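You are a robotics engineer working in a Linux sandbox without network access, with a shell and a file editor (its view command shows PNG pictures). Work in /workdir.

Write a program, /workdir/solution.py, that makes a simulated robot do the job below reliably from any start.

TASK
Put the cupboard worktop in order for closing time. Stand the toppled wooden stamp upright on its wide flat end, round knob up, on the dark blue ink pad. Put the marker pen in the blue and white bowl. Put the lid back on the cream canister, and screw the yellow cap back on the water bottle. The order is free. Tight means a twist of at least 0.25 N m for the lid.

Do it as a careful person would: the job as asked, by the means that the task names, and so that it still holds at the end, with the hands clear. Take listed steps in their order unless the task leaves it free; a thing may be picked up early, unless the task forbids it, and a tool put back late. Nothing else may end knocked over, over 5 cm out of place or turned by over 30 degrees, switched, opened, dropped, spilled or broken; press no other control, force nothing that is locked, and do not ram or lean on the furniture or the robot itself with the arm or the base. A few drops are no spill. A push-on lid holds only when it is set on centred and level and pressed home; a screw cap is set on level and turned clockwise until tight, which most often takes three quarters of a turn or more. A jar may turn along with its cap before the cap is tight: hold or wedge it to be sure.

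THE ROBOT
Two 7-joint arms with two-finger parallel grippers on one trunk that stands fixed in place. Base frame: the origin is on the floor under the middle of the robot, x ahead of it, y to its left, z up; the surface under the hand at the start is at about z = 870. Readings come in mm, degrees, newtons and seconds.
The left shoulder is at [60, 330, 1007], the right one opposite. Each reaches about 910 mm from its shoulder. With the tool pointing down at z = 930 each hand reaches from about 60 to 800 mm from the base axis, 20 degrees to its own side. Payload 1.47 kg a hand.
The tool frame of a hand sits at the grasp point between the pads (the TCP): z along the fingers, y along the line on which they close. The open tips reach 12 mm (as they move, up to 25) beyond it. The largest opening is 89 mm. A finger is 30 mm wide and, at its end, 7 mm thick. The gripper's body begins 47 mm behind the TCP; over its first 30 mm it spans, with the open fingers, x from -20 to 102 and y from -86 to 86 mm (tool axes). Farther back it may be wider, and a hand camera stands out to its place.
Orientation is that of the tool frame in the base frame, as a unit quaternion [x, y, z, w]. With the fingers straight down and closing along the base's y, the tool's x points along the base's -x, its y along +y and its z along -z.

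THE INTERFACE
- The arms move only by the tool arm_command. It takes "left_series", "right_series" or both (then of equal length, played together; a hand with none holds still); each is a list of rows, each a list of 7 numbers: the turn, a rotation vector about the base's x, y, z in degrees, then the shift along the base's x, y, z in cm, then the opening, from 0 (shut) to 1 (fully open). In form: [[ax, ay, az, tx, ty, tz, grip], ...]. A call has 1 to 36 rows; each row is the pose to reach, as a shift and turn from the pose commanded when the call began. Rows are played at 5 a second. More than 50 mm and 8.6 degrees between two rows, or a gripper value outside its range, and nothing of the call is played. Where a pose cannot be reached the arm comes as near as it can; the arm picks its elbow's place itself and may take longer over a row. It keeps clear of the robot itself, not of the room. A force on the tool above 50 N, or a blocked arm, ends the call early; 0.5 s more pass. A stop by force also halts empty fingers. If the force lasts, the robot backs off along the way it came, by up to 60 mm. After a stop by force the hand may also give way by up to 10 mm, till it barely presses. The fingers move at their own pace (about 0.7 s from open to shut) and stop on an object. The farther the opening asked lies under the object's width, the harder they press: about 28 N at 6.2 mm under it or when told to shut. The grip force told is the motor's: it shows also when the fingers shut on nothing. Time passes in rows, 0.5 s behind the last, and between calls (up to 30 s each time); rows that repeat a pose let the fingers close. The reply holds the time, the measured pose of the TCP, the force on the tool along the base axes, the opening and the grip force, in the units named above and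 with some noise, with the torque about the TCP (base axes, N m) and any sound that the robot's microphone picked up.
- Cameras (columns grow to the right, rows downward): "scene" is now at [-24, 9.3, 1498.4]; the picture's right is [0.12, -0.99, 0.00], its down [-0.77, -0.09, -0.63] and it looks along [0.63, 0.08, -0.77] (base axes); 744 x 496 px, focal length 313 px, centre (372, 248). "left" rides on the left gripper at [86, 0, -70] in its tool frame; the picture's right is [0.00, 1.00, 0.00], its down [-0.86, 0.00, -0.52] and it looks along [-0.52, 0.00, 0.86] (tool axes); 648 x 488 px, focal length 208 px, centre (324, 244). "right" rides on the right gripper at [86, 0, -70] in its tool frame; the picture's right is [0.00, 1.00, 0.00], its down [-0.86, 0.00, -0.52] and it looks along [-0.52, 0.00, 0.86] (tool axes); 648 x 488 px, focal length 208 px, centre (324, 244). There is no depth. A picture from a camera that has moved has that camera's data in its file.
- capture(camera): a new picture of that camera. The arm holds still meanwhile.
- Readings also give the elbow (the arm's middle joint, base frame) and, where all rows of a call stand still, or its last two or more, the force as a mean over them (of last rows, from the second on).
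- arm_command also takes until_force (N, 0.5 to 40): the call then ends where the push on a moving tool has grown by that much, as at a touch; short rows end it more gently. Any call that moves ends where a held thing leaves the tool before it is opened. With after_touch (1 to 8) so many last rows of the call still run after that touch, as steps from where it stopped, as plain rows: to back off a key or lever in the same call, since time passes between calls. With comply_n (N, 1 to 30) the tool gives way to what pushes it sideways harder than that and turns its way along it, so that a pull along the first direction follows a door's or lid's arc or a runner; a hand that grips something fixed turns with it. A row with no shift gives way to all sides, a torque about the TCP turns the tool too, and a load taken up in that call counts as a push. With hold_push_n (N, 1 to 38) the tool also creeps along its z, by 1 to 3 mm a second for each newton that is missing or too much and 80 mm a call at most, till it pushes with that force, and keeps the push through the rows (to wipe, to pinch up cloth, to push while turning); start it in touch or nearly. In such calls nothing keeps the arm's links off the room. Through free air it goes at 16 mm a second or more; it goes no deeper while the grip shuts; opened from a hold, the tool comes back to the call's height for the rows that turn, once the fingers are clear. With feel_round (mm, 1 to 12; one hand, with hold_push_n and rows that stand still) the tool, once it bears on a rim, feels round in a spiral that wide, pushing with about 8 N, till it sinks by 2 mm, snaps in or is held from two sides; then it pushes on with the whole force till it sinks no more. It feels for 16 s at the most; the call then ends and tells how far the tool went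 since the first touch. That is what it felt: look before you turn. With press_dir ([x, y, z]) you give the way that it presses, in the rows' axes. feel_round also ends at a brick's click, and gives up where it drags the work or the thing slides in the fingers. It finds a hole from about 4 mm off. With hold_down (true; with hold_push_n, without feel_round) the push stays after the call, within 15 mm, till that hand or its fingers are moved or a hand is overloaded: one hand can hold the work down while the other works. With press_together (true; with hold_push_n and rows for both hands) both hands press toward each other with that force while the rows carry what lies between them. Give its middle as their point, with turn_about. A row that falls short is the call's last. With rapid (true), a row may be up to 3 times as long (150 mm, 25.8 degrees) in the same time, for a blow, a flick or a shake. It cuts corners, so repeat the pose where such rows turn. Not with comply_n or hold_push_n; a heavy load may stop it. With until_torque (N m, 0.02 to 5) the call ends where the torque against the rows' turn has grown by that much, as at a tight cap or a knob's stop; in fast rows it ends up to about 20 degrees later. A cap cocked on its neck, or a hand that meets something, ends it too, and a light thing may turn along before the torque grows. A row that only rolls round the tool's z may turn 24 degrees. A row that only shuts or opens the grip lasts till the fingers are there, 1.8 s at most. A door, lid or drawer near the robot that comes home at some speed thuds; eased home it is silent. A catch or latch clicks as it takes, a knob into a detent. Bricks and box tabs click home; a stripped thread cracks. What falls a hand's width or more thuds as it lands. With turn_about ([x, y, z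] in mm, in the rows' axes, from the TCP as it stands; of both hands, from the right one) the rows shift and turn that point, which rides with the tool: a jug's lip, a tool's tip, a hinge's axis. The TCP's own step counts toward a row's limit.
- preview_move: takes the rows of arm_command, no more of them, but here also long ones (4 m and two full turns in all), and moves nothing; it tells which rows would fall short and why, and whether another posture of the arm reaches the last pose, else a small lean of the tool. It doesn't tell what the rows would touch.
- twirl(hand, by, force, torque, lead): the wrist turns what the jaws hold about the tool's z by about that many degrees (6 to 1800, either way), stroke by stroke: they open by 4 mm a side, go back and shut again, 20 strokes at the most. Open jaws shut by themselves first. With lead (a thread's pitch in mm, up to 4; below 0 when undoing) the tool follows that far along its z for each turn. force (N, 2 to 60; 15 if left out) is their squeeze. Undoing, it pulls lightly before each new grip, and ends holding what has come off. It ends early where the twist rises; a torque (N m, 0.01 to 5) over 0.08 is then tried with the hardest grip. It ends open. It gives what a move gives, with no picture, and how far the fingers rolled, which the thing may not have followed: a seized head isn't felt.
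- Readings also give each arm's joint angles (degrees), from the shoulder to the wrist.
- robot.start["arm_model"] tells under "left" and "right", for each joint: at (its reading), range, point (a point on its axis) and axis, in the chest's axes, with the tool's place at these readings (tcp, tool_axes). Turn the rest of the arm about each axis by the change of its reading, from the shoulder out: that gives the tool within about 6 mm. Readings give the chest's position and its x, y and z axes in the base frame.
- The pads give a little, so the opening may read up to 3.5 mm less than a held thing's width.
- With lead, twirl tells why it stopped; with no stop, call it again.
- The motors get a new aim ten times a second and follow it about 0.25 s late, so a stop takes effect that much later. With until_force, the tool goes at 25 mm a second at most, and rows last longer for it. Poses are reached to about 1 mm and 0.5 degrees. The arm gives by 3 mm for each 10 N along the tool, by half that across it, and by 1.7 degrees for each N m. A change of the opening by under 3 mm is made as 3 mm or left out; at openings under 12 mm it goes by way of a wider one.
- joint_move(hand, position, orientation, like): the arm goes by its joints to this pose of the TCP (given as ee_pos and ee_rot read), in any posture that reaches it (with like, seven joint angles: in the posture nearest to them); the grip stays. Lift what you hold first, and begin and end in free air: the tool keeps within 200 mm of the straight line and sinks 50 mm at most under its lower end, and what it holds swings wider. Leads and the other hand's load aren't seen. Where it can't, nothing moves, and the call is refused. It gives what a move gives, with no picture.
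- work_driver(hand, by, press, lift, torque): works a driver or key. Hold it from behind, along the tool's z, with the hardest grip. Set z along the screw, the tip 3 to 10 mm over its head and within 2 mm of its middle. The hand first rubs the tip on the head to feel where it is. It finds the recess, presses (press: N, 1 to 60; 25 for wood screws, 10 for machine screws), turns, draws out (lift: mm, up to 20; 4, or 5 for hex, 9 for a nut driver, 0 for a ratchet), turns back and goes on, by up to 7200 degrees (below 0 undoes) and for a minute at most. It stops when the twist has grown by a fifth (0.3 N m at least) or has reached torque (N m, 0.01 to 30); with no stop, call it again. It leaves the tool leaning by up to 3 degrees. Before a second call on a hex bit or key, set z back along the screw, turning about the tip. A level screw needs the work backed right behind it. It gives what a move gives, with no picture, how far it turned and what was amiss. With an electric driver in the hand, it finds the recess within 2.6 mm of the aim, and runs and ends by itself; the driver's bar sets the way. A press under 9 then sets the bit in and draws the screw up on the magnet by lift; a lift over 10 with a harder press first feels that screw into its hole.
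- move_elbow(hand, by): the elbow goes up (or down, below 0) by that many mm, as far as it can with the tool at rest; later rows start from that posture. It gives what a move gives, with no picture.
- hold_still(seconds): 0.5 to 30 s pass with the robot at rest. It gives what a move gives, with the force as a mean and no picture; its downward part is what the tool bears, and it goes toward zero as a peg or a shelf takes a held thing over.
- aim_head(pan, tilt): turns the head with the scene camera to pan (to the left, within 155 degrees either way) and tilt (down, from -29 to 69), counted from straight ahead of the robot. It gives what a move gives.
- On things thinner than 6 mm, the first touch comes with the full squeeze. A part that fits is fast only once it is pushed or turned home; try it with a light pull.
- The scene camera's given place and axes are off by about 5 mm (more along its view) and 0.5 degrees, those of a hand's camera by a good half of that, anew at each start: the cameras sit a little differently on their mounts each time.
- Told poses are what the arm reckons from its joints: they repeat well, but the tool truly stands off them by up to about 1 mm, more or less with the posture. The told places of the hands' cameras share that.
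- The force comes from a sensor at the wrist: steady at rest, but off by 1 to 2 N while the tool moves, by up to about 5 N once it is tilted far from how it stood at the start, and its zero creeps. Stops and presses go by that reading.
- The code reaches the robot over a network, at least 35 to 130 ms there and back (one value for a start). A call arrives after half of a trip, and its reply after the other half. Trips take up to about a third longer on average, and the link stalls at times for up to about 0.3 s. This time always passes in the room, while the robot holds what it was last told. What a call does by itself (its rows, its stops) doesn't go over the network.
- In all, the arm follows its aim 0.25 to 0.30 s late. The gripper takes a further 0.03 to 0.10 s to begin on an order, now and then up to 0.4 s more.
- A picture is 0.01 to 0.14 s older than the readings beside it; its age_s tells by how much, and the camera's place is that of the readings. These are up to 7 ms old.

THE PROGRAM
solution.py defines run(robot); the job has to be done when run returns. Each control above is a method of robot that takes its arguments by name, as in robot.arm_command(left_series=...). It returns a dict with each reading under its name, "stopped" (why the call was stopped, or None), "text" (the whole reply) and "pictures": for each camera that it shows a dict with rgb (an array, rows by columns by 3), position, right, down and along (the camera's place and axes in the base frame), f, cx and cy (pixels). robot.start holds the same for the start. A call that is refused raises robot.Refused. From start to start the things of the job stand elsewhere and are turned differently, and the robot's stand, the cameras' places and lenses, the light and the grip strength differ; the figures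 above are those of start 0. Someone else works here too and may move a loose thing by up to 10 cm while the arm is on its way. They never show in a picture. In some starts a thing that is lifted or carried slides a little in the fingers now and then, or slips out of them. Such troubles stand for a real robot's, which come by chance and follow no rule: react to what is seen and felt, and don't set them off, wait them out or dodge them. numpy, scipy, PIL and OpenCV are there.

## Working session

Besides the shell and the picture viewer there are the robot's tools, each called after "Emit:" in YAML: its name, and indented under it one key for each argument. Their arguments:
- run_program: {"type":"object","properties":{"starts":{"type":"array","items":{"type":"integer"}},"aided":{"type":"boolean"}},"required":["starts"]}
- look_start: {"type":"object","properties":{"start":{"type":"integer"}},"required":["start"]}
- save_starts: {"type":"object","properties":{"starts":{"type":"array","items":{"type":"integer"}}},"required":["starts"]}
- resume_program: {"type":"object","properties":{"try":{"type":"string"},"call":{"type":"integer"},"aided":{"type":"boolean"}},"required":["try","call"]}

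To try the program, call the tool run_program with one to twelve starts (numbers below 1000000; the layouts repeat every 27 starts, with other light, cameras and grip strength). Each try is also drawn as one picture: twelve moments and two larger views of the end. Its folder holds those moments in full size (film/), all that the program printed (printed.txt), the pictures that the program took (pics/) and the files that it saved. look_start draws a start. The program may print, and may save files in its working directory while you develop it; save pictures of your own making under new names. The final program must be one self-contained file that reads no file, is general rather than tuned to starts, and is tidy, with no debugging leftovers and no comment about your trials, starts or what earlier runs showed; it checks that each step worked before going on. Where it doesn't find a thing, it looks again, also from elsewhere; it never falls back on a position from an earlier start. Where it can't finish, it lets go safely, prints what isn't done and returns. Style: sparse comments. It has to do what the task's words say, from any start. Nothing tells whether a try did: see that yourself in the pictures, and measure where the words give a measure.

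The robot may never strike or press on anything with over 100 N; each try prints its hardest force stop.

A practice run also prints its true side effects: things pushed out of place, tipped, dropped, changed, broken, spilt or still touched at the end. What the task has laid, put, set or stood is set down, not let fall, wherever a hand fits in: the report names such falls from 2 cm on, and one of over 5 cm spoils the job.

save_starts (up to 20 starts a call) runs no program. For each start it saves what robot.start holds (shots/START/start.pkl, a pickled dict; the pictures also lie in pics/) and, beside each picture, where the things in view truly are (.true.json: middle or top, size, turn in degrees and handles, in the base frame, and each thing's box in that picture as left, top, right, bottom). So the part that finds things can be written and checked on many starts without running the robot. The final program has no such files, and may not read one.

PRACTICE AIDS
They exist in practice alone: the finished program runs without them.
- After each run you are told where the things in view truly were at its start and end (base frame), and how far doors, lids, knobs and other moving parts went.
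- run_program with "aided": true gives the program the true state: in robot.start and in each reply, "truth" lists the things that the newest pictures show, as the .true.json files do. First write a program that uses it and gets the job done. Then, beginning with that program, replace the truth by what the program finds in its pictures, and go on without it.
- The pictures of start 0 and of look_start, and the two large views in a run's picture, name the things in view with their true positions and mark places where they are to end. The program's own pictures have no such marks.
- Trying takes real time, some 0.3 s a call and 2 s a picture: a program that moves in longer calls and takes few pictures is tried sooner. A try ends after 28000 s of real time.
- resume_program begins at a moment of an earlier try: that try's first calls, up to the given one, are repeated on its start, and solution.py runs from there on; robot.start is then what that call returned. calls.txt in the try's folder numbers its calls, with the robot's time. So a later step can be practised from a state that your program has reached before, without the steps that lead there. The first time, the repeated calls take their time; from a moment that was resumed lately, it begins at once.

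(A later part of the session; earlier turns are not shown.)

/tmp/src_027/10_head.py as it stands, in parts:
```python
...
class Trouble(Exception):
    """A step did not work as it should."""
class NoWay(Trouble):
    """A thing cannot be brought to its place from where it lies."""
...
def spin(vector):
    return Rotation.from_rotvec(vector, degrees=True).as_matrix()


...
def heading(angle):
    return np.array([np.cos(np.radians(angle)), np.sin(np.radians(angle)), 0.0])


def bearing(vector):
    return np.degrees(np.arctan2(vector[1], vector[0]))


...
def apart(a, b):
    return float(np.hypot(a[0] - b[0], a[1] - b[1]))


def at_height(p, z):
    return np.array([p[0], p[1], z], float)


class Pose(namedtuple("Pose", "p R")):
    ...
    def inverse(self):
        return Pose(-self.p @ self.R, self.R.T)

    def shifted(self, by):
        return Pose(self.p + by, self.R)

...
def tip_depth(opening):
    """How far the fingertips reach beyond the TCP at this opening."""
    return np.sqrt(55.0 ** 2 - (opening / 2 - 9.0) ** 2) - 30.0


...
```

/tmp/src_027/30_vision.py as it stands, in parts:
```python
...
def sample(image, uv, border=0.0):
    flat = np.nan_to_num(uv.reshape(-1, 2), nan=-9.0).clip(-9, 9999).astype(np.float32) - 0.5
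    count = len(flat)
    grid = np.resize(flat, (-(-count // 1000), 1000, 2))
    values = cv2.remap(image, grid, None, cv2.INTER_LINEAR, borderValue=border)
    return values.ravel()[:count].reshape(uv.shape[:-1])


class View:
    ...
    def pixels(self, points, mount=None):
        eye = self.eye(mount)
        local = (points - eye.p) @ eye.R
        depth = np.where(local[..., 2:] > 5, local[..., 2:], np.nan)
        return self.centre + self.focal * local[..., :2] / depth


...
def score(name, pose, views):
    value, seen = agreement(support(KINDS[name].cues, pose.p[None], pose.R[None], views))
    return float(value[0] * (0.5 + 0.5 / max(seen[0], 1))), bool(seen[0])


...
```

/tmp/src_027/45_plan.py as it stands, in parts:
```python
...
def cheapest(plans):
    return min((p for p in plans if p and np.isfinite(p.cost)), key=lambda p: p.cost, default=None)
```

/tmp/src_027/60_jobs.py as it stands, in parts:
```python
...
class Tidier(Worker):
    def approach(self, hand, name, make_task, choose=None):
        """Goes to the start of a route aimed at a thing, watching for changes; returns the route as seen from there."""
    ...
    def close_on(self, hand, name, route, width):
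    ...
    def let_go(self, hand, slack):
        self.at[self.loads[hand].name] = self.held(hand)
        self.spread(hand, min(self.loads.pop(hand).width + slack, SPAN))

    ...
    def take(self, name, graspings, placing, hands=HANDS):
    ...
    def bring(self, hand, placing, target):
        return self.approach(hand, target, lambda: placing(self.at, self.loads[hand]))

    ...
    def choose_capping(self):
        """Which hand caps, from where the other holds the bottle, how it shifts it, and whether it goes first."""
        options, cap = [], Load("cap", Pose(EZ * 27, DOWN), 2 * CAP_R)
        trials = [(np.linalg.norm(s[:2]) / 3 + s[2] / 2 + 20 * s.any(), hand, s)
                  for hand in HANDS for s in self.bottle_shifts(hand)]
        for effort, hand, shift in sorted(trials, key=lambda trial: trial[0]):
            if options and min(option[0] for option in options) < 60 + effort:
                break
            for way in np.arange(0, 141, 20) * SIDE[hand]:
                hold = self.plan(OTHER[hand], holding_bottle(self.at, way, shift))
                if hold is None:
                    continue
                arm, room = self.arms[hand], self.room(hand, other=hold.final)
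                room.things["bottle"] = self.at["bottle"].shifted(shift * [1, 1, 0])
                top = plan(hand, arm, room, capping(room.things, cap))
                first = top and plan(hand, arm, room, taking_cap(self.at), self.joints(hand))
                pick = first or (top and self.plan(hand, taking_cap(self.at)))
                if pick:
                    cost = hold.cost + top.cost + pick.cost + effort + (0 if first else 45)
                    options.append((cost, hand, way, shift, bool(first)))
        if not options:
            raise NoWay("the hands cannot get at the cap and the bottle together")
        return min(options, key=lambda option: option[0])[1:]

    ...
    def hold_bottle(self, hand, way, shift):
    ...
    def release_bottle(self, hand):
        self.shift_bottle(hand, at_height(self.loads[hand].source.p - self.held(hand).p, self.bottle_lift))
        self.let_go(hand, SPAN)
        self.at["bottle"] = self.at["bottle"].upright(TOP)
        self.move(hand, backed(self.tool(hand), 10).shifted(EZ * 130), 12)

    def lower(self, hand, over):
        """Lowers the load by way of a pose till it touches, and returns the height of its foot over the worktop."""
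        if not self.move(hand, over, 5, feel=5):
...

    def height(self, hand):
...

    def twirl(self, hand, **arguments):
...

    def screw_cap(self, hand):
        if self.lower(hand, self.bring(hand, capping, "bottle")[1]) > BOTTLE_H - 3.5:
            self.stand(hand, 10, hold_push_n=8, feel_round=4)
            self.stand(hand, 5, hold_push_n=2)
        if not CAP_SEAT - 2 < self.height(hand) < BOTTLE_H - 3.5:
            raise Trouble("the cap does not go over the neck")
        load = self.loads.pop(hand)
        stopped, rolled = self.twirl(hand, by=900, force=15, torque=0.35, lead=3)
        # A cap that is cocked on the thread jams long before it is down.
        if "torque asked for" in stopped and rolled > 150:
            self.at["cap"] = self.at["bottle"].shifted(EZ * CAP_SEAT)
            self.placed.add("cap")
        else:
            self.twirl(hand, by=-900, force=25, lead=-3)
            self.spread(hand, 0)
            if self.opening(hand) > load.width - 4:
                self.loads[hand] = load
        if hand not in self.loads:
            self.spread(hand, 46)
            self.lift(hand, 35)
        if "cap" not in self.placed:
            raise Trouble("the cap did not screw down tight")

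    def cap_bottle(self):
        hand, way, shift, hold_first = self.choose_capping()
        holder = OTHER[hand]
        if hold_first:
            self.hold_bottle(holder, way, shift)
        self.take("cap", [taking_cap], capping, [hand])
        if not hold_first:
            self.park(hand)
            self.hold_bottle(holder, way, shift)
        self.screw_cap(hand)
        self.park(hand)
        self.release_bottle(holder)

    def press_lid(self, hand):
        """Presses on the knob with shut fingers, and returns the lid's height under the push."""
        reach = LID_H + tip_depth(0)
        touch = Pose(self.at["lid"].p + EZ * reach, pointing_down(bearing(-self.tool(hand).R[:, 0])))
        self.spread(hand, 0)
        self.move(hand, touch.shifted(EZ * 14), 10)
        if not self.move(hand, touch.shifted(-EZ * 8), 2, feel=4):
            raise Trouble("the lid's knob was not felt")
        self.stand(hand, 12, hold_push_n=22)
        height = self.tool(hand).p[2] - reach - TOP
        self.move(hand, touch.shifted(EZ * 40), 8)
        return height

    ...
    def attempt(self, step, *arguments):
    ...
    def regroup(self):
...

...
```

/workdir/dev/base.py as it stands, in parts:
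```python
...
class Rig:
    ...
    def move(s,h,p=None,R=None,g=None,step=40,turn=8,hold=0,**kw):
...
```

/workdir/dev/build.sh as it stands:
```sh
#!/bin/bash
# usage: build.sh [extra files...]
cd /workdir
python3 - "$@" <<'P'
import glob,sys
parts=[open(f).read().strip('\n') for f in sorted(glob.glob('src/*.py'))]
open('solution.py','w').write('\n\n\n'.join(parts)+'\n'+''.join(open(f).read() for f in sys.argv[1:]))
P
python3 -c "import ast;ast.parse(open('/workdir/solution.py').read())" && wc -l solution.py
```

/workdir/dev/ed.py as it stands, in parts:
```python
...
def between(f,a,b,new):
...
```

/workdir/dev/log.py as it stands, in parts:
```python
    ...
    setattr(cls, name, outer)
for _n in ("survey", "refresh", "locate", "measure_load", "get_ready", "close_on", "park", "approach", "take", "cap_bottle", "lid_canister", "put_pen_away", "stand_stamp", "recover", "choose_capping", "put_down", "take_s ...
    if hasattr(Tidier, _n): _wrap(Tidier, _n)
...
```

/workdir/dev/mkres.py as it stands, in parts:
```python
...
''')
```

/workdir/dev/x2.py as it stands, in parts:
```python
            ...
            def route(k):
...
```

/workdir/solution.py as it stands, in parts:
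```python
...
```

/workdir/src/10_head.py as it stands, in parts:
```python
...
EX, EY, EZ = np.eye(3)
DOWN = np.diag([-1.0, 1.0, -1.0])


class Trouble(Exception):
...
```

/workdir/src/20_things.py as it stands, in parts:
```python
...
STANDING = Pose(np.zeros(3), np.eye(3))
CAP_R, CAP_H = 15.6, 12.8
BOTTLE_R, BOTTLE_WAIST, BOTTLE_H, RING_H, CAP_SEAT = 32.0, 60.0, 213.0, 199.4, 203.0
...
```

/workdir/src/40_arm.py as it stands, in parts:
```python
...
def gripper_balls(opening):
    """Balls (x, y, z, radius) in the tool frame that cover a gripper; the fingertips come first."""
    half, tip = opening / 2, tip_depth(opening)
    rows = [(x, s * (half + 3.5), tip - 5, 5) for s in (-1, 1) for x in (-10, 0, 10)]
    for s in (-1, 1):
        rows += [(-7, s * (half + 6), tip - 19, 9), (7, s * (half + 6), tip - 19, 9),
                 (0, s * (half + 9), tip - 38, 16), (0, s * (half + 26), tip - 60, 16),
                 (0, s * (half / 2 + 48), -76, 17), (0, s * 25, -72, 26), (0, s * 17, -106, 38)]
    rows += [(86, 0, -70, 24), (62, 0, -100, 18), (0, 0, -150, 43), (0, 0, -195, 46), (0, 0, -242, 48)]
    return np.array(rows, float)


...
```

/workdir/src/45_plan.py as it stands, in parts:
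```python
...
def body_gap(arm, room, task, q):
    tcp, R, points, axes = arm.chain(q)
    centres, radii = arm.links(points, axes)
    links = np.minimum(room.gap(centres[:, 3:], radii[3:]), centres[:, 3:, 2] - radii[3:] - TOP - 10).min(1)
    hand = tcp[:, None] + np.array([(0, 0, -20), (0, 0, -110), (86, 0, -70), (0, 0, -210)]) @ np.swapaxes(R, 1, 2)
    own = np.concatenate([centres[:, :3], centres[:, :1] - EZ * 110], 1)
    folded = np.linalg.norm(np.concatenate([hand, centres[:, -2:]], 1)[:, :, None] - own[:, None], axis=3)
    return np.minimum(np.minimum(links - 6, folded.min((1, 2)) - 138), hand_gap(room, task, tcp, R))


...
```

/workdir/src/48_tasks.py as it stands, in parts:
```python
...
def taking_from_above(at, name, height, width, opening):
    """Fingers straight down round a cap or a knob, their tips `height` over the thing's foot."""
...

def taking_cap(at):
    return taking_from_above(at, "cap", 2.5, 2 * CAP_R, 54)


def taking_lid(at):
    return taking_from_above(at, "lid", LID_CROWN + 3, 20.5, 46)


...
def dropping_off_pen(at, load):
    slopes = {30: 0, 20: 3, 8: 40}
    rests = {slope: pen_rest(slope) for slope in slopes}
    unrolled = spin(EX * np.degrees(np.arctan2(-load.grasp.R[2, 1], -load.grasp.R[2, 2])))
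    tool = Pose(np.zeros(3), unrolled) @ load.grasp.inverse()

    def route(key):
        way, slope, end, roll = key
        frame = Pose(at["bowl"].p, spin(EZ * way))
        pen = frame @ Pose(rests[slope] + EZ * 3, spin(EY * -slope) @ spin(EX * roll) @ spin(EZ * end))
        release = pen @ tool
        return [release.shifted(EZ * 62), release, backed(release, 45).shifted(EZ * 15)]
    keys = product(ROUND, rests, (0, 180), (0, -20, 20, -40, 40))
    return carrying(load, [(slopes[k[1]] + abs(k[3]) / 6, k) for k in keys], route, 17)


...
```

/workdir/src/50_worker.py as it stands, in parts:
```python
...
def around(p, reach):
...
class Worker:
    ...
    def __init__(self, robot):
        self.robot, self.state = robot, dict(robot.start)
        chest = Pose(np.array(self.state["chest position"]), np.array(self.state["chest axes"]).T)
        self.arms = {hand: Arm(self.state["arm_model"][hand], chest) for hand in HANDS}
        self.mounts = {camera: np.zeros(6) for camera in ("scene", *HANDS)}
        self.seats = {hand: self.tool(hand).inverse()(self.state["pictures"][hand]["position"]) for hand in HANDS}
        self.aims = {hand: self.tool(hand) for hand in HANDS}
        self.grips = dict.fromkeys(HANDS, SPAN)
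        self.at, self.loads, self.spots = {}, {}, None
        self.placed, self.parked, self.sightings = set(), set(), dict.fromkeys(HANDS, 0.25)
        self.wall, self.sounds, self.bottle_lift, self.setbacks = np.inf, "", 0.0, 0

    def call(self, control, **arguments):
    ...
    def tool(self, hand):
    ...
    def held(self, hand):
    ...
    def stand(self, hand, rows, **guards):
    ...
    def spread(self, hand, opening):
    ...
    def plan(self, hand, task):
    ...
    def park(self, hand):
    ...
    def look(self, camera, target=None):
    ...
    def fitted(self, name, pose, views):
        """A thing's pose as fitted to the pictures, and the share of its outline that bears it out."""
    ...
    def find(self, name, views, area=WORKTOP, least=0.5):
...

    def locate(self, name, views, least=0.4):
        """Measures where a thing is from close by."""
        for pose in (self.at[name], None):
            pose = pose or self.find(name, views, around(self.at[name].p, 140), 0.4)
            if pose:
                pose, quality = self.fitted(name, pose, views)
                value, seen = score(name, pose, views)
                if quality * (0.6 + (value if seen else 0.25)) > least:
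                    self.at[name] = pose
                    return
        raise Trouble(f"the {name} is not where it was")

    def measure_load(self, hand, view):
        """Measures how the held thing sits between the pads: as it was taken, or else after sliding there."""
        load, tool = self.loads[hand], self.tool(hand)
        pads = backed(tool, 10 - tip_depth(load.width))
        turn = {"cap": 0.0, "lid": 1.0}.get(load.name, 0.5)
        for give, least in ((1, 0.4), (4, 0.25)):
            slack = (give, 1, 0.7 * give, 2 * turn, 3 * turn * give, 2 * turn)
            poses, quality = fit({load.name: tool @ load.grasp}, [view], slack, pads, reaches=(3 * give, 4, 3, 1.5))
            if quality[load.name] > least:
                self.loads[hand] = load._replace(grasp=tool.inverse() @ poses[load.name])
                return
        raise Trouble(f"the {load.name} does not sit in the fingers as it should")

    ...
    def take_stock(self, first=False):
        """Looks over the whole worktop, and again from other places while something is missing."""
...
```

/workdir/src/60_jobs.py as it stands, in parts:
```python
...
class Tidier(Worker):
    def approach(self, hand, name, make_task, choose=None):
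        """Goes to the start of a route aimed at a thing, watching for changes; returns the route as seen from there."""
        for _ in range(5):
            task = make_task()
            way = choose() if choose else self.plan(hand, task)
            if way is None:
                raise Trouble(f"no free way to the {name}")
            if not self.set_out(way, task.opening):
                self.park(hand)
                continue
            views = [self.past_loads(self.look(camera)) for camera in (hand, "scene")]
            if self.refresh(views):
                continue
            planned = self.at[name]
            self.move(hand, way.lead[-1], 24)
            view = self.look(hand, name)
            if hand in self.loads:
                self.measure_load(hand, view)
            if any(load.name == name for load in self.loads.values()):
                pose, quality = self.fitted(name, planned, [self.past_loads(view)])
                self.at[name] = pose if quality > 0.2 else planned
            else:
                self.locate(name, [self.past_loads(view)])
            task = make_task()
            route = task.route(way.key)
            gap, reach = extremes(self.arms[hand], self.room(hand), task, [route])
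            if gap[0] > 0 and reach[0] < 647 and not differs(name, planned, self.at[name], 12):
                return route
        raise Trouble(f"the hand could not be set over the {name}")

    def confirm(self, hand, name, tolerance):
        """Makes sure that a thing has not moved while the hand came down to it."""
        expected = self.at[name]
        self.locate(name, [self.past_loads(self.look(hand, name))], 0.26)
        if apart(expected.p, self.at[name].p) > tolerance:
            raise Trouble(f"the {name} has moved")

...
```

```bash
cd /workdir && cat dev/cc.py dev/pt.py dev/pp.sh dev/lv.py; cat runs/027_start110/printed.txt | head -50; sed -n 30,75p runs/027_start110/calls.txt
```

```text
import sys,os; sys.path.insert(0,'/workdir/dev')
from rs import *
rows=[]
for run in sorted(glob.glob('runs/0*')):
    if not os.path.exists(run+'/log.pkl') or int(run.split('/')[-1][:3])<int(sys.argv[1]): continue
    L=load(run)
    for i,e in enumerate(L):
        if e['kind']=='in' and e['fn']=='screw_cap':
            h=e['args'][0]; calls=[]
            for x in L[i:]:
                if x['kind']=='call': calls.append(x)
                if x['kind']=='out' and x['fn']=='screw_cap': break
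            k=next((j for j,c in enumerate(calls) if c['args'].get('until_force')==4),None)
            if k is None or h not in calls[k]['loads']: continue
            c=calls[k-1]; T=truth(c['reply'].get('truth'))
            if 'cap' not in T or 'bottle' not in T: continue
            before=P(calls[0]['at']['bottle']).p; after=P(c['at']['bottle']).p
            s=c['state']; tool=Pose(np.array(s[h+'_ee_pos']),Rotation.from_quat(s[h+'_ee_rot']).as_matrix()); cap=(tool@P(c['loads'][h][2]))
            d=(np.array(T['cap']['centre'])-T['bottle']['centre'])[:2]; s2=calls[k]['state']; T2=truth(calls[k]['reply']['truth'])
            hgt=s2[h+'_ee_pos'][2]-(tool.p[2]-cap.p[2])-TOP
            felt=any('feel_round' in x['args'] for x in calls); rolled=[x['reply'].get('fingers rolled') for x in calls if x['control']=='twirl']
            ax=tool.R[:2,:2].T
            print(run[5:].ljust(13),h[0],'true off',ax@d,'after-before',ax@(after-before)[:2],'aim err',ax@(cap.p-after)[:2],'height %.1f true %.0f'%(hgt,T2['cap']['centre'][2]-6.5-TOP),'FELT' if felt else '',rolled)
            rows.append([*(ax@d),*(ax@(after-before)[:2]),*(ax@(cap.p-after)[:2])])
r=np.array(rows); print('mean',r.mean(0).round(2).tolist())
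for wgt in (0,0.25,0.5,0.75,1): e=r[:,:2]-(1-wgt)*r[:,2:4]; print(wgt,np.sqrt((e**2).mean(0)).round(2).tolist(),e.mean(0).round(2).tolist())
from vt import *
import os
def world(s,seed=0,moved=None):
    f=f'/tmp/w{s}.pkl'
    st=pickle.load(open(f'/workdir/shots/{s}/start.pkl','rb')); T=things(s); at={}
    names=[n for n in KINDS if n in NM]
    if os.path.exists(f): miss=pickle.load(open(f,'rb'))
    else:
        V=[mkview(c,p,st) for c,p in st['pictures'].items()]
        T2={}
        for k in (s+27,s-27):
            if 0<=k<40: T2=things(k)
        tr=T.get('spray bottle trigger')
        miss={n:(np.array([tr['centre'][0],tr['centre'][1]-36,TOP]),spin(EZ*-90)) if n=='spray' and tr else tuple(search(n,V,(190,880,-520,460),TOP,Room({}))[0]) for n in names if NM[n] not in T}; pickle.dump(miss,open(f,'wb'))
    for n in names:
        if n in miss: at[n]=Pose(*miss[n]); continue
        t=T[NM[n]]; R=spin(EZ*t['yaw']); c=np.array(t['centre'])
        if n=='stamp':
            u=np.array(t['handles'][0])-c; R=spin(EZ*(bearing(u)+90))@spin(EX*90); at[n]=Pose(c-R[:,2]*39+EZ*(2 if c[2]>890 else 0),R)
        else: at[n]=Pose(at_height(c,879 if n=='pen' else TOP),R)
    class Rb: start=st
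    wall=max(740,at['bowl'].p[0]+75,at['spray'].p[0]+40,at['lid'].p[0]+56)
    if seed:
        rng=np.random.default_rng(seed*100+s)
        at={n:Pose(p.p+rng.normal(0,1.2,3)*[1,1,0],spin(EZ*rng.normal(0,2))@p.R) for n,p in at.items()}
        for _ in range(200 if moved else 0):
            n=rng.choice(moved); p=at[n]; q=p.shifted(heading(rng.uniform(0,360))*rng.uniform(40,100))
            pts=np.vstack([q(lathe([(x[1],x[2]+3)],12) if x[0]=='post' else lattice(*zip(x[1],x[2])) if x[0]=='box' else lathe([(75,60),(40,10)],12)) for x in KINDS[n].solids]+[q.p[None]])
            front=at['cap'].p[0]-50
            if Room({k:v for k,v in at.items() if k!=n},wall).gap(pts,8).min()>0 and pts[:,0].min()>min(front,p.p[0]-20) and -450<q.p[1]<340: at[n]=q; print('  moved',n,(q.p-p.p).astype(int)[:2],end=' '); break
    w=Tidier(Rb); w.at=at; w.wall=wall
    for h in HANDS: w.state[h+'_joint angles']=w.plan(h,parking(h)).final
    return w
def fmt(p): return '-' if p is None else f"{p.hand[0]} {p.cost:.0f} {p.key}".replace(', ',',')
if __name__=='__main__':
  what=sys.argv[1]
  for s in [int(a) for a in sys.argv[2:]] or range(27):
    w=world(s,int(os.environ.get('SEED',0)),os.environ.get('MV') and os.environ['MV'].split(',')); t0=time.time(); out=[]
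    if what=='cap':
        try: out=[str(w.choose_capping())]
        except Trouble as t: out=[str(t)]
    else:
        if what!='lid': w.at['lid']=w.at['canister'].shifted(EZ*LID_SEAT)
        w.at['cap']=w.at['bottle'].shifted(EZ*CAP_SEAT)
        if what=='stamp': del w.at['pen']
        gs,pl={'lid':([taking_lid],lidding),'pen':([taking_pen],dropping_off_pen),'stamp':([taking_knob,taking_foot],standing_stamp)}[what]
        out=[g.__name__[7:]+' '+' / '.join(fmt(w.best_pick(h,what,g,pl)) for h in HANDS) for g in gs]
    print(s,' | '.join(out),'%.0fs'%(time.time()-t0),flush=True)
#!/bin/bash
export OMP_NUM_THREADS=1 OPENBLAS_NUM_THREADS=1; cd /workdir
(python3 dev/pt.py $1 $(seq 0 13) > /tmp/a.txt 2>&1 &  python3 dev/pt.py $1 $(seq 14 26) > /tmp/b.txt 2>&1; wait); cat /tmp/a.txt /tmp/b.txt
"""lv.py RUN [t|e|p idx...]  timeline / errors / pictures"""
from vt import *
def load(run):
    if not run.startswith('runs'): run=glob.glob(f'/workdir/runs/{int(run):03d}_*')[0]
    return pickle.load(open(run+'/log.pkl','rb'))
def P(x): return Pose(x[1],x[2])
def captures(L):
    out=[]; n=0
    for i,e in enumerate(L):
        if e['kind']=='call':
            n+=1
            if e['pics']:
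                nxt=next((x for x in L[i+1:] if x['kind']=='call' and not x['pics']),None) or [x for x in L if 'at' in x][-1]
                out.append((n,e,nxt))
    return out
def worker(L):
    class Rb: start=L[0]['state']
    return Tidier(Rb)
def getview(L,e,mounts=None,w=None):
    w=w or worker(L); w.state.update(e['state']); cam,pic=next(iter(e['pics'].items())); pic={**pic,'rgb':cv2.imdecode(pic['rgb'],1)}
    if mounts is not None: w.mounts=mounts
    v=w.view(cam,pic); v.rgb=pic['rgb']; return v,w
def truth(tr):
    out={}
    for t in tr or []:
        n=t['name']
        if n=='lid': n='cap' if t['size'][0]<50 else 'lid'
        else: n={v:k for k,v in NM.items()}.get(n,n)
        out[n]=t
    return out
MID={'cap':6.6,'bottle':106.5,'canister':67.5,'lid':22,'pad':6.5,'bowl':34,'pen':0,'stamp':39,'spray':135,'roll':26}
def timeline(L,lo=0,hi=9999):
    n=0; T={}; cpu=0
    for e in L:
        if e['kind']=='call':
            n+=1; r=e['reply']; a=e['args']; T.update(truth(r.get('truth'))); dc=e['cpu']-cpu; cpu=e['cpu']; s=e['state']
            if not lo<=n<=hi: continue
            h=a.get('hand') or ('left' if 'left_series' in a else 'right' if 'right_series' in a else None)
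            o=f"{n:3d} t{r.get('time',0):6.1f} "+(f'[cpu {dc:.0f}] ' if dc>1.5 else '')+e['control'][:7]+' '+a.get('camera','')
            if h:
                s=e['state']; o+=f"{h[0]} {s[h+'_ee_pos']} F{s[h+'_force']} op{s[h+'_opening']} "+' '.join(f'{k}={v}' for k,v in a.items() if k in('until_force','hold_push_n','feel_round','until_torque','by'))
            extra={k:v for k,v in r.items() if k not in('truth','text','time','taken') and not k.startswith(('left','right','chest','head','stopped'))}
            print(o,(r.get('stopped') or '')[:90],extra or '')
        elif lo<=n<=hi:
            if e['kind']=='trouble': print('      TROUBLE',e['fn'],e['text'])
            elif e['kind']=='in' and e['fn'] not in('locate','measure_load','refresh','survey'): print('   >',e['fn'],*e['args'])
            elif e['kind']=='out':
                def err(name,pose):
                    c=pose(EZ*MID[name]); return f"{name} {c}"+(f" err {c-np.array(T[name]['centre'])}" if name in T else '')
                if e['fn']=='locate' and e['args'][0] in e['at']: print('      located',err(e['args'][0],P(e['at'][e['args'][0]])))
                if e['fn']=='measure_load' and e['args'][0] in e['loads']:
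                    h=e['args'][0]; l=e['loads'][h]; g=P(l[2]); tool=Pose(np.array(s[h+'_ee_pos']),Rotation.from_quat(s[h+'_ee_rot']).as_matrix())
                    print('      load',g.p,Rotation.from_matrix(g.R).as_rotvec(degrees=True),err(l[1],tool@g),'lean %.1f'%(tool@g).lean,T.get(l[1],{}).get('tilt',''))
                if e['fn']=='get_ready':
                    for k,v in e['at'].items(): print('      ',err(k,P(v)))
                    print('      ',{k:np.round(v,2).tolist() for k,v in e['mounts'].items()})
def pictures(L,ix,scale=0.7,cols=3,plain=False):
    ims=[];tags=[]
    for n,e,nxt in captures(L):
        if n in ix or not ix:
            v,w=getview(L,e,nxt['mounts']); poses={k:P(x) for k,x in nxt['at'].items()}
            for h,l in nxt['loads'].items():
                if l[1]!='bottle': poses[l[1]]=w.tool(h)@P(l[2])
            ims.append(v.rgb if plain else overlay(v,poses)); tags.append(f'{n} {v.camera}')
    mont(ims,min(cols,len(ims)),'/tmp/m.png',scale,tags)
if __name__=='__main__':
    L=load(sys.argv[1]); mode=sys.argv[2]; ix=[int(a) for a in sys.argv[3:]]
    if mode=='t': timeline(L,*ix)
    else: pictures(L,ix,1.0 if 0<len(ix)<=4 else 0.7,2 if 0<len(ix)<=4 else 3,mode=='r')
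Trouble: the cap did not screw down tight.
Trouble: the cap slipped out of the fingers.
Trouble: the cap does not go over the neck.
Trouble: the cap does not go over the neck.
Trouble: the cap does not go over the neck.
Trouble: the cap slipped out of the fingers.
30 69.3 s arm_command
31 73.6 s arm_command
32 73.6 s capture
33 73.7 s capture
34 77.1 s arm_command
35 77.2 s capture
36 81.4 s arm_command
37 82.8 s arm_command
38 84.3 s arm_command
39 84.4 s capture
40 87.2 s arm_command
41 89.7 s arm_command
42 89.8 s capture
43 89.8 s capture
44 89.9 s capture
45 92.6 s arm_command
46 95.5 s arm_command
47 149.2 s twirl
48 159.5 s twirl
49 160.4 s arm_command
50 162.8 s arm_command
51 164.0 s arm_command
52 169.3 s joint_move
53 170.7 s arm_command
54 171.8 s arm_command
55 174.8 s arm_command
56 176.2 s arm_command
57 180.5 s joint_move
58 181.3 s arm_command
59 181.3 s capture
60 181.4 s capture
61 181.6 s capture
62 186.4 s arm_command
63 187.6 s arm_command
64 187.6 s capture
65 188.9 s arm_command
66 193.5 s arm_command
67 195.9 s arm_command
68 197.3 s arm_command
69 197.3 s capture
70 198.6 s arm_command
71 200.8 s arm_command
72 213.2 s joint_move
73 214.0 s arm_command
74 214.0 s capture
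75 214.1 s capture
```

```bash
cd /workdir && cat > /tmp/e.py <<'E'
import sys; sys.path.insert(0,'/workdir/dev'); from ed import *
sub(K,'''    keys = product(ROUND, rests, (0, 180), (0, -20, 20, -40, 40))
''','''    keys = product(ROUND, rests, (0, 180), (0, -20, 20, -40, 40))
    keys = [key for key in keys if route(key)[1](CAMERA)[2] > TOP + BOWL_H + 32]
''')
sub(H,'''DOWN = np.diag([-1.0, 1.0, -1.0])
''','''DOWN = np.diag([-1.0, 1.0, -1.0])
CAMERA = (86.0, 0.0, -70.0)
''')
sub(A,'rows += [(86, 0, -70, 24),','rows += [(*CAMERA, 24),')
sub(PL,'(0, 0, -110), (86, 0, -70), (0, 0, -210)','(0, 0, -110), CAMERA, (0, 0, -210)')
sub(W,'''        for pose in (self.at[name], None):
''','''        for pose, limit in ((self.at[name], 0.75 * least), (None, least)):
''')
sub(W,"(value if seen else 0.25)) > least:","(value if seen else 0.25)) > limit:")
E
python3 /tmp/e.py && dev/build.sh && time dev/pp.sh pen; cat dev/lq.py
```

```text
1756 solution.py
0 pen - / r 41 (0,0,0,0) 2s
1 pen l 68 (0,0,0,180) / r 44 (0,0,0,180) 10s
2 pen - / r 48 (0,0,0,180) 8s
3 pen - / r 55 (-22,0,0,180) 10s
4 pen l 49 (0,0,0,0) / r 44 (0,0,0,0) 6s
5 pen l 49 (0,0,0,180) / r 49 (0,0,0,0) 7s
6 pen l 47 (0,0,0,180) / r 47 (0,0,0,180) 4s
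7 pen l 41 (0,0,0,180) / r 40 (0,0,0,180) 6s
8 pen l 45 (0,0,0,0) / r 45 (0,0,0,180) 5s
9 pen l 149 (-44,-30,0,180) / r 93 (44,30,0,180) 10s
10 pen l 54 (0,0,0,0) / r 50 (-22,0,0,180) 11s
11 pen - / r 45 (0,0,0,180) 7s
12 pen l 59 (-22,-15,0,0) / r 63 (-22,-15,0,180) 17s
13 pen l 60 (22,0,0,0) / r 44 (0,0,0,0) 13s
14 pen l 61 (-22,-15,0,0) / r 66 (44,30,0,0) 14s
15 pen l 52 (0,0,0,0) / r 49 (0,0,0,0) 7s
16 pen l 45 (0,0,0,0) / r 44 (0,0,0,0) 4s
17 pen l 60 (0,-15,0,180) / r 43 (0,0,0,180) 9s
18 pen l 54 (0,0,0,180) / r 47 (0,0,0,180) 10s
19 pen l 49 (0,15,0,0) / r 38 (0,0,0,0) 4s
20 pen l 154 (44,30,-7,0) / r 93 (-44,-30,0,0) 9s
21 pen l 51 (0,0,0,0) / r 47 (0,0,0,0) 8s
22 pen l 50 (0,0,0,180) / r 45 (0,0,0,180) 8s
23 pen l 60 (-22,0,0,0) / r 55 (-22,0,0,180) 11s
24 pen - / r 52 (22,0,0,0) 10s
25 pen l 61 (0,15,0,0) / r 42 (0,0,0,0) 10s
26 pen l 82 (-22,-15,7,180) / r 73 (-22,-30,0,180) 15s
import sys,os; sys.path.insert(0,'/workdir/dev')
from rs import *
import collections
res=collections.defaultdict(list); moved=collections.Counter()
for run in sorted(glob.glob('runs/0*')):
    if not os.path.exists(run+'/log.pkl') or int(run.split('/')[-1][:3])<int(sys.argv[1]): continue
    L=load(run); n=0; last=None; stack=[]; pos={}
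    for i,e in enumerate(L):
        if e['kind']=='call':
            n+=1
            if e['pics']: last=(n,e)
            held=[l[1] for l in e['loads'].values()]
            for k,t in truth(e['reply'].get('truth')).items():
                if k in ('bowl','pad','canister','roll','spray','bottle') :
                    if k in pos and apart(pos[k],t['centre'])>25 and k not in held: moved[k]+=1; print(run,n,k,'moved',pos[k],t['centre']) if k!='bottle' else 0
                    pos[k]=t['centre']
        if e['kind']=='in': stack.append(e['fn'])
        if e['kind']=='out': stack.pop()
        if e['kind']=='in' and e['fn']=='locate':
            name=e['args'][0]; k,c=last
            try: w,_=restore(L,k)
            except Exception: continue
            if name not in w.at or any(l.name==name for l in w.loads.values()): continue
            cam,pic=next(iter(c['pics'].items())); pic={**pic,'rgb':cv2.imdecode(pic['rgb'],1)}
            v=w.past_loads(w.view(cam,pic,name)); p,q=w.fitted(name,w.at[name],[v]); val,seen=score(name,p,[v]); t=truth(c['reply'].get('truth')).get(name)
            err=apart(p(EZ*MID[name]),t['centre']) if t else np.nan
            res[(name,stack[-2])].append((q*(0.6+(val if seen else 0.25)),q,val,err,v.told.p[2],run[5:],k))
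print(moved)
for key,r in sorted(res.items()):
    r.sort(); print(key,len(r),'median %.2f'%np.median([x[0] for x in r]))
    for x in r[:5]: print('     %.2f q %.2f s %.2f err %.0f z %.0f %s %d'%x)
real	2m0.813s
user	3m49.030s
sys	0m2.608s
```

```bash
cd /workdir && cat > /tmp/e.py <<'E'
import sys; sys.path.insert(0,'/workdir/dev'); from ed import *
between(W,'    def locate(self','    def measure_load','''    def locate(self, name, views, least=0.3):
        """Measures where a thing is from close by."""
        def rated(guess):
            pose, quality = self.fitted(name, guess, views)
            value, seen = score(name, pose, views)
            return quality * (0.6 + (value if seen else 0.25)), pose
        best = rated(self.at[name])
        elsewhere = best[0] < least + 0.1 and self.find(name, views, around(self.at[name].p, 140), 0.4)
        if elsewhere:
            best = max(best, rated(elsewhere), key=lambda item: item[0])
        if best[0] < least:
            raise Trouble(f"the {name} is not where it was")
        self.at[name] = best[1]

''')
sub(J,'self.look(hand, name))], 0.26)','self.look(hand, name))], 0.24)')
sub(J,'''                self.at[name] = pose if quality > 0.2 else planned
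''','''                trust = 0.0 if quality < 0.2 else 0.4 if apart(pose.p, planned.p) < 4 else 1.0
                self.at[name] = planned.shifted(trust * (pose.p - planned.p))
''')
E
python3 /tmp/e.py && dev/build.sh && sed -i 's/^def ratio(s).*/def ratio(s): return s[0:5].mean()\/s[13:18].mean()/' dev/hollow.py && time python3 dev/hollow.py
```

```text
1759 solution.py
112
027 110 -1 z 905 0.32 [ 27  31  34  36  37  37  45  80 119 121 101  85]
027 114 -1 z 1125 0.37 [ 10  12  14  17  20  21  23  27  38  59  86 109]
027 116 -1 z 1125 0.40 [ 12  13  15  18  20  22  24  27  39  60  87 110]
027 372 -1 z 1125 0.43 [12 14 16 19 21 23 25 28 39 56 70 80]
027 354 -1 z 905 0.48 [ 33  35  39  42  45  48  51  59  86 126 145 150]
027 298 -1 z 905 0.50 [ 18  20  23  24  27  29  31  32  45  84 116 105]
027 303 -1 z 1125 0.68 [33 35 39 42 43 46 48 49 55 63 66 71]
027 301 -1 z 1125 0.69 [33 35 40 43 43 45 47 49 55 63 66 70]
026_start16 39 0 z 906 0.70 [ 99  99 102 114 135 143 140 138 146 149 150 150]
026_start19 102 0 z 1125 0.76 [54 56 57 59 60 63 68 72 76 78 79 80]
028_start110 45 0 z 1125 0.78 [61 63 66 69 72 76 79 81 82 80 70 55]
025_start1 169 0 z 907 0.82 [115 116 124 138 142 141 140 142 144 149 150 150]
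027 052 -1 z 1126 0.83 [64 67 70 71 72 75 77 80 82 84 84 87]
027 054 -1 z 1126 0.83 [65 67 68 71 73 74 76 79 82 84 84 87]
025_start1 197 0 z 906 0.84 [118 119 130 144 147 143 139 141 148 150 150 149]
024_start1 28 0 z 904 0.84 [104 102 100  98  99 108 123 123 120 110 126 130]
020_start12 43 0 z 904 0.85 [ 89  88  87  87  87  88  96 108 104  89  88 102]
026_start15 39 0 z 905 0.85 [ 90  89  88  86  86  95 112 112  98  85  67  52]
028_start107 39 0 z 906 0.86 [39 40 42 44 45 46 46 47 47 46 47 50]
021_start12 30 0 z 905 0.86 [ 91  89  88  87  87  89  99 109 101  89  98 112]
026_start19 44 0 z 1125 0.88 [76 78 80 82 83 84 86 88 90 87 72 55]
021_start11 258 0 z 1125 0.89 [ 72  76  80  82  85  87  86  84  86 103 123 129]
020_start24 43 0 z 905 1.25 [71 69 66 62 59 56 55 55 55 54 59 74]
025_start4 85 0 z 905 1.27 [132 137 140 141 141 135 114 100 109 131 144 150]
real	0m6.139s
user	0m5.299s
sys	0m0.907s
```

```bash
cd /workdir && sed -i 's/^def ratio(s).*/def ratio(s): return s[2:13].mean()\/s[17:20].mean()/' dev/hollow.py && python3 dev/hollow.py | head -16
```

```text
112
027 114 -1 z 1125 0.31 [ 10  12  14  17  20  21  23  27  38  59  86 109]
027 110 -1 z 905 0.31 [ 27  31  34  36  37  37  45  80 119 121 101  85]
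027 298 -1 z 905 0.31 [ 18  20  23  24  27  29  31  32  45  84 116 105]
027 116 -1 z 1125 0.31 [ 12  13  15  18  20  22  24  27  39  60  87 110]
027 354 -1 z 905 0.35 [ 33  35  39  42  45  48  51  59  86 126 145 150]
027 372 -1 z 1125 0.36 [12 14 16 19 21 23 25 28 39 56 70 80]
027 303 -1 z 1125 0.68 [33 35 39 42 43 46 48 49 55 63 66 71]
027 301 -1 z 1125 0.68 [33 35 40 43 43 45 47 49 55 63 66 70]
026_start17 39 0 z 905 0.70 [ 50  50  50  50  49  49  48  48  51  69 100 112]
026_start19 102 0 z 1125 0.77 [54 56 57 59 60 63 68 72 76 78 79 80]
021_start11 258 0 z 1125 0.81 [ 72  76  80  82  85  87  86  84  86 103 123 129]
026_start19 39 0 z 905 0.81 [ 61  62  62  62  62  62  63  64  66  75  93 104]
026_start16 39 0 z 906 0.82 [ 99  99 102 114 135 143 140 138 146 149 150 150]
021_start11 253 1 z 904 0.84 [107 110 112 112 110 103  95  94 107 130 139 147]
027 054 -1 z 1126 0.86 [65 67 68 71 73 74 76 79 82 84 84 87]
```

```bash
cd /workdir && cat > /tmp/e.py <<'E'
import sys; sys.path.insert(0,'/workdir/dev'); from ed import *
sub(K,'''def taking_lid(at):''','''def tipping_cap(at):
    """Takes the cap between the pads' corners and tips it by nearly a quarter turn."""
    def route(key):
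        def pose(turn, height):
            R = spin(EZ * key[0]) @ spin(EY * (key[1] - turn)) @ DOWN
            return Pose(at["cap"].p + EZ * height - R @ (-11, 0, tip_depth(2 * CAP_R) - 2), R)
        return [pose(0, 75), pose(0, CAP_H / 2), pose(0, 21), pose(42, 22), pose(85, 18.5)]
    return Task([(key[1] - 52, key) for key in product(ROUND, (52, 58, 64))], route, 46, 2 * CAP_R, ("cap",))


def taking_lid(at):''')
sub(K,'return taking_from_above(at, "cap", 2.5, 2 * CAP_R, 54)','return taking_from_above(at, "cap", CAP_GRASP - tip_depth(2 * CAP_R), 2 * CAP_R, 54)')
sub(T,'CAP_R, CAP_H = 15.6, 12.8','CAP_R, CAP_H, CAP_GRASP = 15.6, 12.8, 27.1')
sub(J,'Pose(EZ * 27, DOWN)','Pose(EZ * CAP_GRASP, DOWN)')
sub(W,'''        self.wall, self.sounds, self.bottle_lift, self.setbacks = np.inf, "", 0.0, 0
''','''        self.wall, self.sounds, self.bottle_lift, self.cap_upturned, self.setbacks = np.inf, "", 0.0, False, 0
''')
between(J,'    def screw_cap','        stopped, rolled = self.twirl(hand, by=900','''    def cap_is_over_neck(self, hand):
        """Tells by the cap's height as seen, since a push may slide it up between the pads."""
        poses, quality = fit({"cap": self.held(hand)}, [self.look(hand)], (0.5, 0.5, 6, 0, 0, 0), reaches=(8, 4, 3, 2))
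        if quality["cap"] > 0.3:
            self.loads[hand] = self.loads[hand]._replace(grasp=self.tool(hand).inverse() @ poses["cap"])
        return CAP_SEAT - 3 < self.height(hand) < BOTTLE_H - 3.5

    def set_cap_on(self, hand):
        self.lower(hand, self.bring(hand, capping, "bottle")[1])
        for width in (4, 6):
            if self.cap_is_over_neck(hand):
                return
            self.stand(hand, 10, hold_push_n=8, feel_round=width)
            self.stand(hand, 5, hold_push_n=2)
        if not self.cap_is_over_neck(hand):
            raise Trouble("the cap does not go over the neck")

    def screw_cap(self, hand):
        load = self.loads.pop(hand)
        if load.grasp.p[2] < CAP_GRASP - 2:
            # Pads that reach below the cap would clamp the neck's ring.
            self.spread(hand, 44)
            self.move(hand, self.tool(hand).shifted(EZ * (CAP_GRASP - load.grasp.p[2])), 4)
            load = load._replace(grasp=Pose(at_height(load.grasp.p, CAP_GRASP), load.grasp.R))
''')
between(J,'    def cap_bottle','    def press_lid','''    def cap_is_hollow(self, hand):
        """Whether the held cap shows a dark inside within its rim."""
        view, top = self.look(hand), self.held(hand)(EZ * CAP_H)
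        beyond = np.array([heading(bearing(top - view.told.p) + angle) for angle in range(-60, 61, 15)])
        inside, rim = (2 - sample(view.layers["black"], view.pixels(top + r * beyond)).mean() for r in (7.5, 13))
        return inside < 0.5 * rim

    def turn_cap_over(self):
        """Tips the cap onto its edge, and from there on to its open side."""
        way = cheapest(self.plan(hand, tipping_cap(self.at)) for hand in HANDS)
        if way is None:
            raise NoWay("there is no room to turn the cap over")
        _, lying, raised, halfway, tipped = self.approach(way.hand, "cap", lambda: tipping_cap(self.at))
        place, self.cap_upturned = self.at["cap"], False
        for grasp in (lying, lying.shifted(EZ * (CAP_R - CAP_H / 2))):
            self.close_on(way.hand, "cap", [raised, grasp], 2 * CAP_R)
            for pose in (raised, halfway, tipped):
                self.move(way.hand, pose, 10)
            self.let_go(way.hand, 12)
            self.at["cap"] = place
            self.move(way.hand, halfway, 16)
        self.take_stock()

    def cap_bottle(self):
        if self.cap_upturned:
            self.turn_cap_over()
        hand, way, shift, hold_first = self.choose_capping()
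        holder = OTHER[hand]
        if hold_first:
            self.hold_bottle(holder, way, shift)
        self.take("cap", [taking_cap], capping, [hand])
        self.cap_upturned = self.setbacks > 0 and self.cap_is_hollow(hand)
        if self.cap_upturned:
            raise Trouble("the cap is upside down")
        if not hold_first:
            self.park(hand)
            self.hold_bottle(holder, way, shift)
        self.set_cap_on(hand)
        self.screw_cap(hand)
        self.park(hand)
        self.release_bottle(holder)

''')
E
python3 /tmp/e.py && sed -i 's/"screw_cap", "confirm"/"screw_cap", "set_cap_on", "turn_cap_over", "cap_is_over_neck", "confirm"/' dev/log.py && dev/build.sh && python3 dev/unused.py; sed -n '/def screw_cap/,/def cap_is_hollow/p' src/60_jobs.py; dev/tl.sh 028_start110 30 60
```

```text
1815 solution.py
local support row
local support row
def __call__
def __matmul__
def __init__
def __init__
def __init__
def __init__
name row 342
name row 352
long []
['print(f"The {name} is laid out in a clear place first.")', 'print(f"Trouble: {trouble}.")', 'print(f"Not done: the {name} is not {wanted}.")']
    def screw_cap(self, hand):
        load = self.loads.pop(hand)
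        if load.grasp.p[2] < CAP_GRASP - 2:
            # Pads that reach below the cap would clamp the neck's ring.
            self.spread(hand, 44)
            self.move(hand, self.tool(hand).shifted(EZ * (CAP_GRASP - load.grasp.p[2])), 4)
            load = load._replace(grasp=Pose(at_height(load.grasp.p, CAP_GRASP), load.grasp.R))
        stopped, rolled = self.twirl(hand, by=900, force=15, torque=0.35, lead=3)
        # A cap that is cocked on the thread jams long before it is down.
        if "torque asked for" in stopped and rolled > 150:
            self.at["cap"] = self.at["bottle"].shifted(EZ * CAP_SEAT)
            self.placed.add("cap")
        else:
            self.twirl(hand, by=-900, force=25, lead=-3)
            self.spread(hand, 0)
            if self.opening(hand) > load.width - 4:
                self.loads[hand] = load
        if hand not in self.loads:
            self.spread(hand, 46)
            self.lift(hand, 35)
        if "cap" not in self.placed:
            raise Trouble("the cap did not screw down tight")

    def cap_is_hollow(self, hand):
 30 t  67.6 l [374.4 -265.6 982.4] F[-0.1 -0.2 0.2] op58.9   
   > take cap
   > approach right cap
 31 t  72.0 r [266.8 -100.6 1269.6] F[0.8 0.1 0.2] op53.9   
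 34 t  75.5 r [267.4 -100.5 962.5] F[0.6 0.0 0.1] op53.9   
      located cap [ 267.4 -100.4  876.6] err [ 0.4 -0.4  0.6]
   > close_on right cap 31.2
 36 t  76.6 r [267.4 -100.5 962.6] F[0.4 0.0 0.0] op53.9   
 37 t  80.8 r [267.6 -100.0 897.5] F[0.6 0.1 0.4] op53.9 uf=4  
 38 t  82.2 r [267.5 -100.0 897.5] F[0.4 0.1 0.3] op31.6   
 39 t  83.7 r [267.1 -100.1 933.1] F[0.4 0.4 0.2] op31.6   
      load [-0.3  0.2 27.5] [-179.9    0.    -0.2] cap [ 266.8 -100.4  912.2] err [-0.2 -0.4  0.2] lean 0.0 0
   > screw_cap right
   > approach right bottle
 41 t  86.6 r [267.5 -100.3 1153.0] F[0.5 0.0 0.3] op31.6   
 42 t  89.0 r [357.0 -282.5 1152.6] F[0.5 0.2 -0.1] op31.6   
      load [-0.   0.3 27.6] [-179.9   -0.    -0.2] cap [ 357.1 -282.8 1131.6] err [ 1.1  0.2 -0.4] lean 0.3 0
 46 t  91.7 r [374.7 -264.5 1122.4] F[0.4 -0.3 -0.3] op31.6 uf=5  
 47 t  94.8 r [374.9 -264.8 1103.8] F[0.2 0.0 0.4] op31.6 uf=4 TOUCH 
 48 t 112.3 twirl r [374.5 -265.2 1101.4] F[0.5 -0.2 0.2] op47.3 by=900 the twist at the wrist rose to the torque asked for {'fingers rolled': 234.0 '
 49 t 113.3 r [374.5 -265.2 1101.5] F[0.5 0.0 0.4] op47.3   
 50 t 115.5 r [374.1 -264.6 1136.6] F[0.4 0.0 -0.1] op47.3 uf=12  
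 51 t 117.1 r [373.2 -263.7 1266.9] F[0.3 0.1 -0.3] op47.3   
 52 t 119.1 joint_m r [420.8 -419.7 1270.0] F[-0.5 -0.1 0.4] op47.3   
 53 t 120.3 r [419.9 -419.7 1269.6] F[-0.3 -0.3 0.3] op88.7   
 54 t 121.6 l [374.2 -265.6 982.3] F[-0.2 -0.2 0.6] op88.4   
 55 t 124.6 l [379.0 -256.9 1112.9] F[-0.1 -0.1 0.1] op88.4   
 56 t 126.1 l [378.6 -256.4 1214.9] F[-0.1 -0.1 0.1] op88.4   
 57 t 130.3 joint_m l [419.8 420.0 1269.4] F[-0.3 0.0 -0.1] op88.4   
 58 t 131.1 l [420.0 419.7 1269.4] F[0.0 -0.1 0.1] op88.4   
```

```bash
cd /workdir && cat > /tmp/code.txt <<'E'
t.state.update({k:v for k,v in robot.start.items() if k.startswith(("left","right"))})
t.aims={h:t.tool(h) for h in HANDS}; t.grips=dict.fromkeys(HANDS,0)
t.loads={h:Load(l[1],Pose(l[2][1],l[2][2]),l[3],t.at["bottle"]) for h,l in loads.items()}
print(t.aims)
for width in (4,6,0):
    ok=t.cap_is_over_neck("right"); print(ok,t.height("right"),t.loads["right"].grasp.p)
    if ok or not width: break
    print(t.stand("right",10,hold_push_n=8,feel_round=width)["text"][:400]); t.stand("right",5,hold_push_n=2)
t.screw_cap("right"); print(t.placed)
E
cd dev && python3 mkres.py ../runs/028_start110 47 "" "$(cat /tmp/code.txt)" 2>&1 | tail -3; cd .. ; python3 dev/mkres.py runs/028_start110 47 "" "$(cat /tmp/code.txt)" && dev/build.sh dev/log.py /tmp/res.py
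```

```text
    if not run.startswith('runs'): run=glob.glob(f'/workdir/runs/{int(run):03d}_*')[0]
                                                                  ~~~^^^^^
ValueError: invalid literal for int() with base 10: '../runs/028_start110'
1870 solution.py
```

Emit:
resume_program:
  try: "027_start110"
  call: 46
  aided: true

```text
start 110: the program ran to its end; ended at 127 s after 9 calls; force stops 0; side effects: water is still touched; picture: runs/030_start110/film.png
truly, at the start (base frame, mm): rubber stamp middle [321.0, 235.0, 886.0], turned 80.0 degrees; ink pad middle [282.0, 162.0, 876.0], turned -122.0 degrees; water bottle middle [375.0, -265.0, 976.0], turned -163.0 degrees; canister middle [268.0, -393.0, 937.0], turned -39.0 degrees; marker pen middle [321.0, -43.0, 879.0], turned -92.0 degrees; cereal bowl middle [690.0, -212.0, 904.0], turned -20.0 degrees; spray bottle trigger middle [587.0, 107.0, 1095.0], turned to -0.0 degrees (shut 0.0, open 20.0); lid middle [267.0, -100.0, 876.0], turned 90.0 degrees; spray bottle middle [587.0, 71.0, 1005.0], turned -90.0 degrees; roll of bin bags middle [444.0, 230.0, 896.0], turned 90.0 degrees; lid middle [487.0, -300.0, 892.0], turned 90.0 degrees; sev crumb middle [268.0, 269.0, 872.0], turned -178.0 degrees; sev crumb middle [295.0, 274.0, 872.0], turned 146.0 degrees
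truly, at the end (base frame, mm): rubber stamp middle [321.0, 235.0, 886.0], turned 80.0 degrees; ink pad middle [282.0, 162.0, 876.0], turned -122.0 degrees; water bottle middle [374.0, -266.0, 977.0], turned -164.0 degrees; canister middle [268.0, -393.0, 937.0], turned -39.0 degrees; marker pen middle [321.0, -43.0, 879.0], turned -92.0 degrees; cereal bowl middle [690.0, -212.0, 904.0], turned -20.0 degrees; lid middle [374.0, -266.0, 1080.0], turned -121.0 degrees; lid middle [487.0, -300.0, 892.0], turned 90.0 degrees; spray bottle middle [587.0, 71.0, 1005.0], turned -90.0 degrees; spray bottle trigger middle [587.0, 107.0, 1095.0], turned to -0.0 degrees (shut 0.0, open 20.0)
truly, parts that move: spray bottle trigger turns from 0 (shut) to 20 (open) degrees: -0 at the start, -0 to -0 on the way, -0 at the end
{'left': Pose(p=array([ 373.8, -265.9,  982.3]), R=array([[ 0.00000000e+00, -8.66834714e-01, -4.98595607e-01],
       [ 0.00000000e+00,  4.98595607e-01, -8.66834714e-01],
       [ 1.00000000e+00,  0.00000000e+00,  5.55111512e-17]])), 'right': Pose(p=array([ 376. , -262.7, 1106.3]), R=array([[ 7.06757824e-01,  7.07447500e-01,  3.37841215e-03],
       [ 7.07455496e-01, -7.06751827e-01, -2.92862355e-03],
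       [ 3.15851550e-04,  4.45990385e-03, -9.99990005e-01]]))}
False 213.22588927048673 [-0.05487798  0.26708059 23.0755152 ]
time: 102.0
left_ee_pos: [373.2, -266.7, 982.5]
left_ee_rot: [0.353, -0.611, 0.354, 0.614]
left_force: [-0.9, -0.6, 0.2]
left_mean force: [-0.04, -0.62, 0.37]
left_wrist_torque: [-0.02, 0.01, -0.03]
left_opening: 58.9
left_finger_force: 28.1
left_joint angles: [41.9, 37.8, 0.6, 94.6, 98.5, 80.8, -133.1]
left_elbow: [224.1, 182.0, 1205.9]
right_ee_pos: [374.8, -265.8, 1099.9]
right_ee_rot: [0.924, 
True 207.13098395151883 [-0.03614648  0.28763288 22.76909088]
{'cap'}
```

```bash
cd /workdir && sed -n 58,115p runs/027_start110/calls.txt | awk '{printf "%s:%s ", $1,$4}'; echo; ls runs/027_start110/pics | grep png | sed -n 10,50p | tr '\n' ' '
```

```text
58:arm_command 59:capture 60:capture 61:capture 62:arm_command 63:arm_command 64:capture 65:arm_command 66:arm_command 67:arm_command 68:arm_command 69:capture 70:arm_command 71:arm_command 72:joint_move 73:arm_command 74:capture 75:capture 76:arm_command 77:capture 78:arm_command 79:arm_command 80:capture 81:arm_command 82:arm_command 83:arm_command 84:capture 85:capture 86:arm_command 87:capture 88:arm_command 89:arm_command 90:arm_command 91:arm_command 92:capture 93:arm_command 94:arm_command 95:capture 96:capture 97:capture 98:arm_command 99:arm_command 100:arm_command 101:arm_command 102:arm_command 103:arm_command 104:arm_command 105:arm_command 106:arm_command 107:arm_command 108:joint_move 109:arm_command 110:capture 111:capture 112:capture 113:arm_command 114:arm_command 115:arm_command 
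029_scene.png 031_left.png 035_left.png 040_right.png 041_scene.png 043_right.png 048_right.png 052_right.png 053_scene.png 054_right.png 074_scene.png 075_left.png 076_right.png 079_left.png 085_right.png 091_left.png 092_scene.png 094_left.png 097_left.png 102_right.png 103_scene.png 105_right.png 110_right.png 114_right.png 115_scene.png 116_right.png 131_scene.png 132_left.png 133_right.png 145_scene.png 146_left.png 147_right.png 150_left.png 155_right.png 160_right.png 161_scene.png 163_right.png 168_right.png 172_right.png 173_scene.png 175_right.png 
```

```bash
cd /workdir && cat > /tmp/code.txt <<'E'
t.state.update({k:v for k,v in robot.start.items() if k.startswith(("left","right"))})
t.aims={h:t.tool(h) for h in HANDS}; t.grips=dict.fromkeys(HANDS,SPAN); t.setbacks=1
t.take_stock()
for _ in range(3):
    if t.attempt(t.finish,"cap"): break
    t.regroup()
print(t.placed)
E
python3 dev/mkres.py runs/028_start110 47 "" "$(cat /tmp/code.txt)" && dev/build.sh dev/log.py /tmp/res.py
```

```text
1870 solution.py
```

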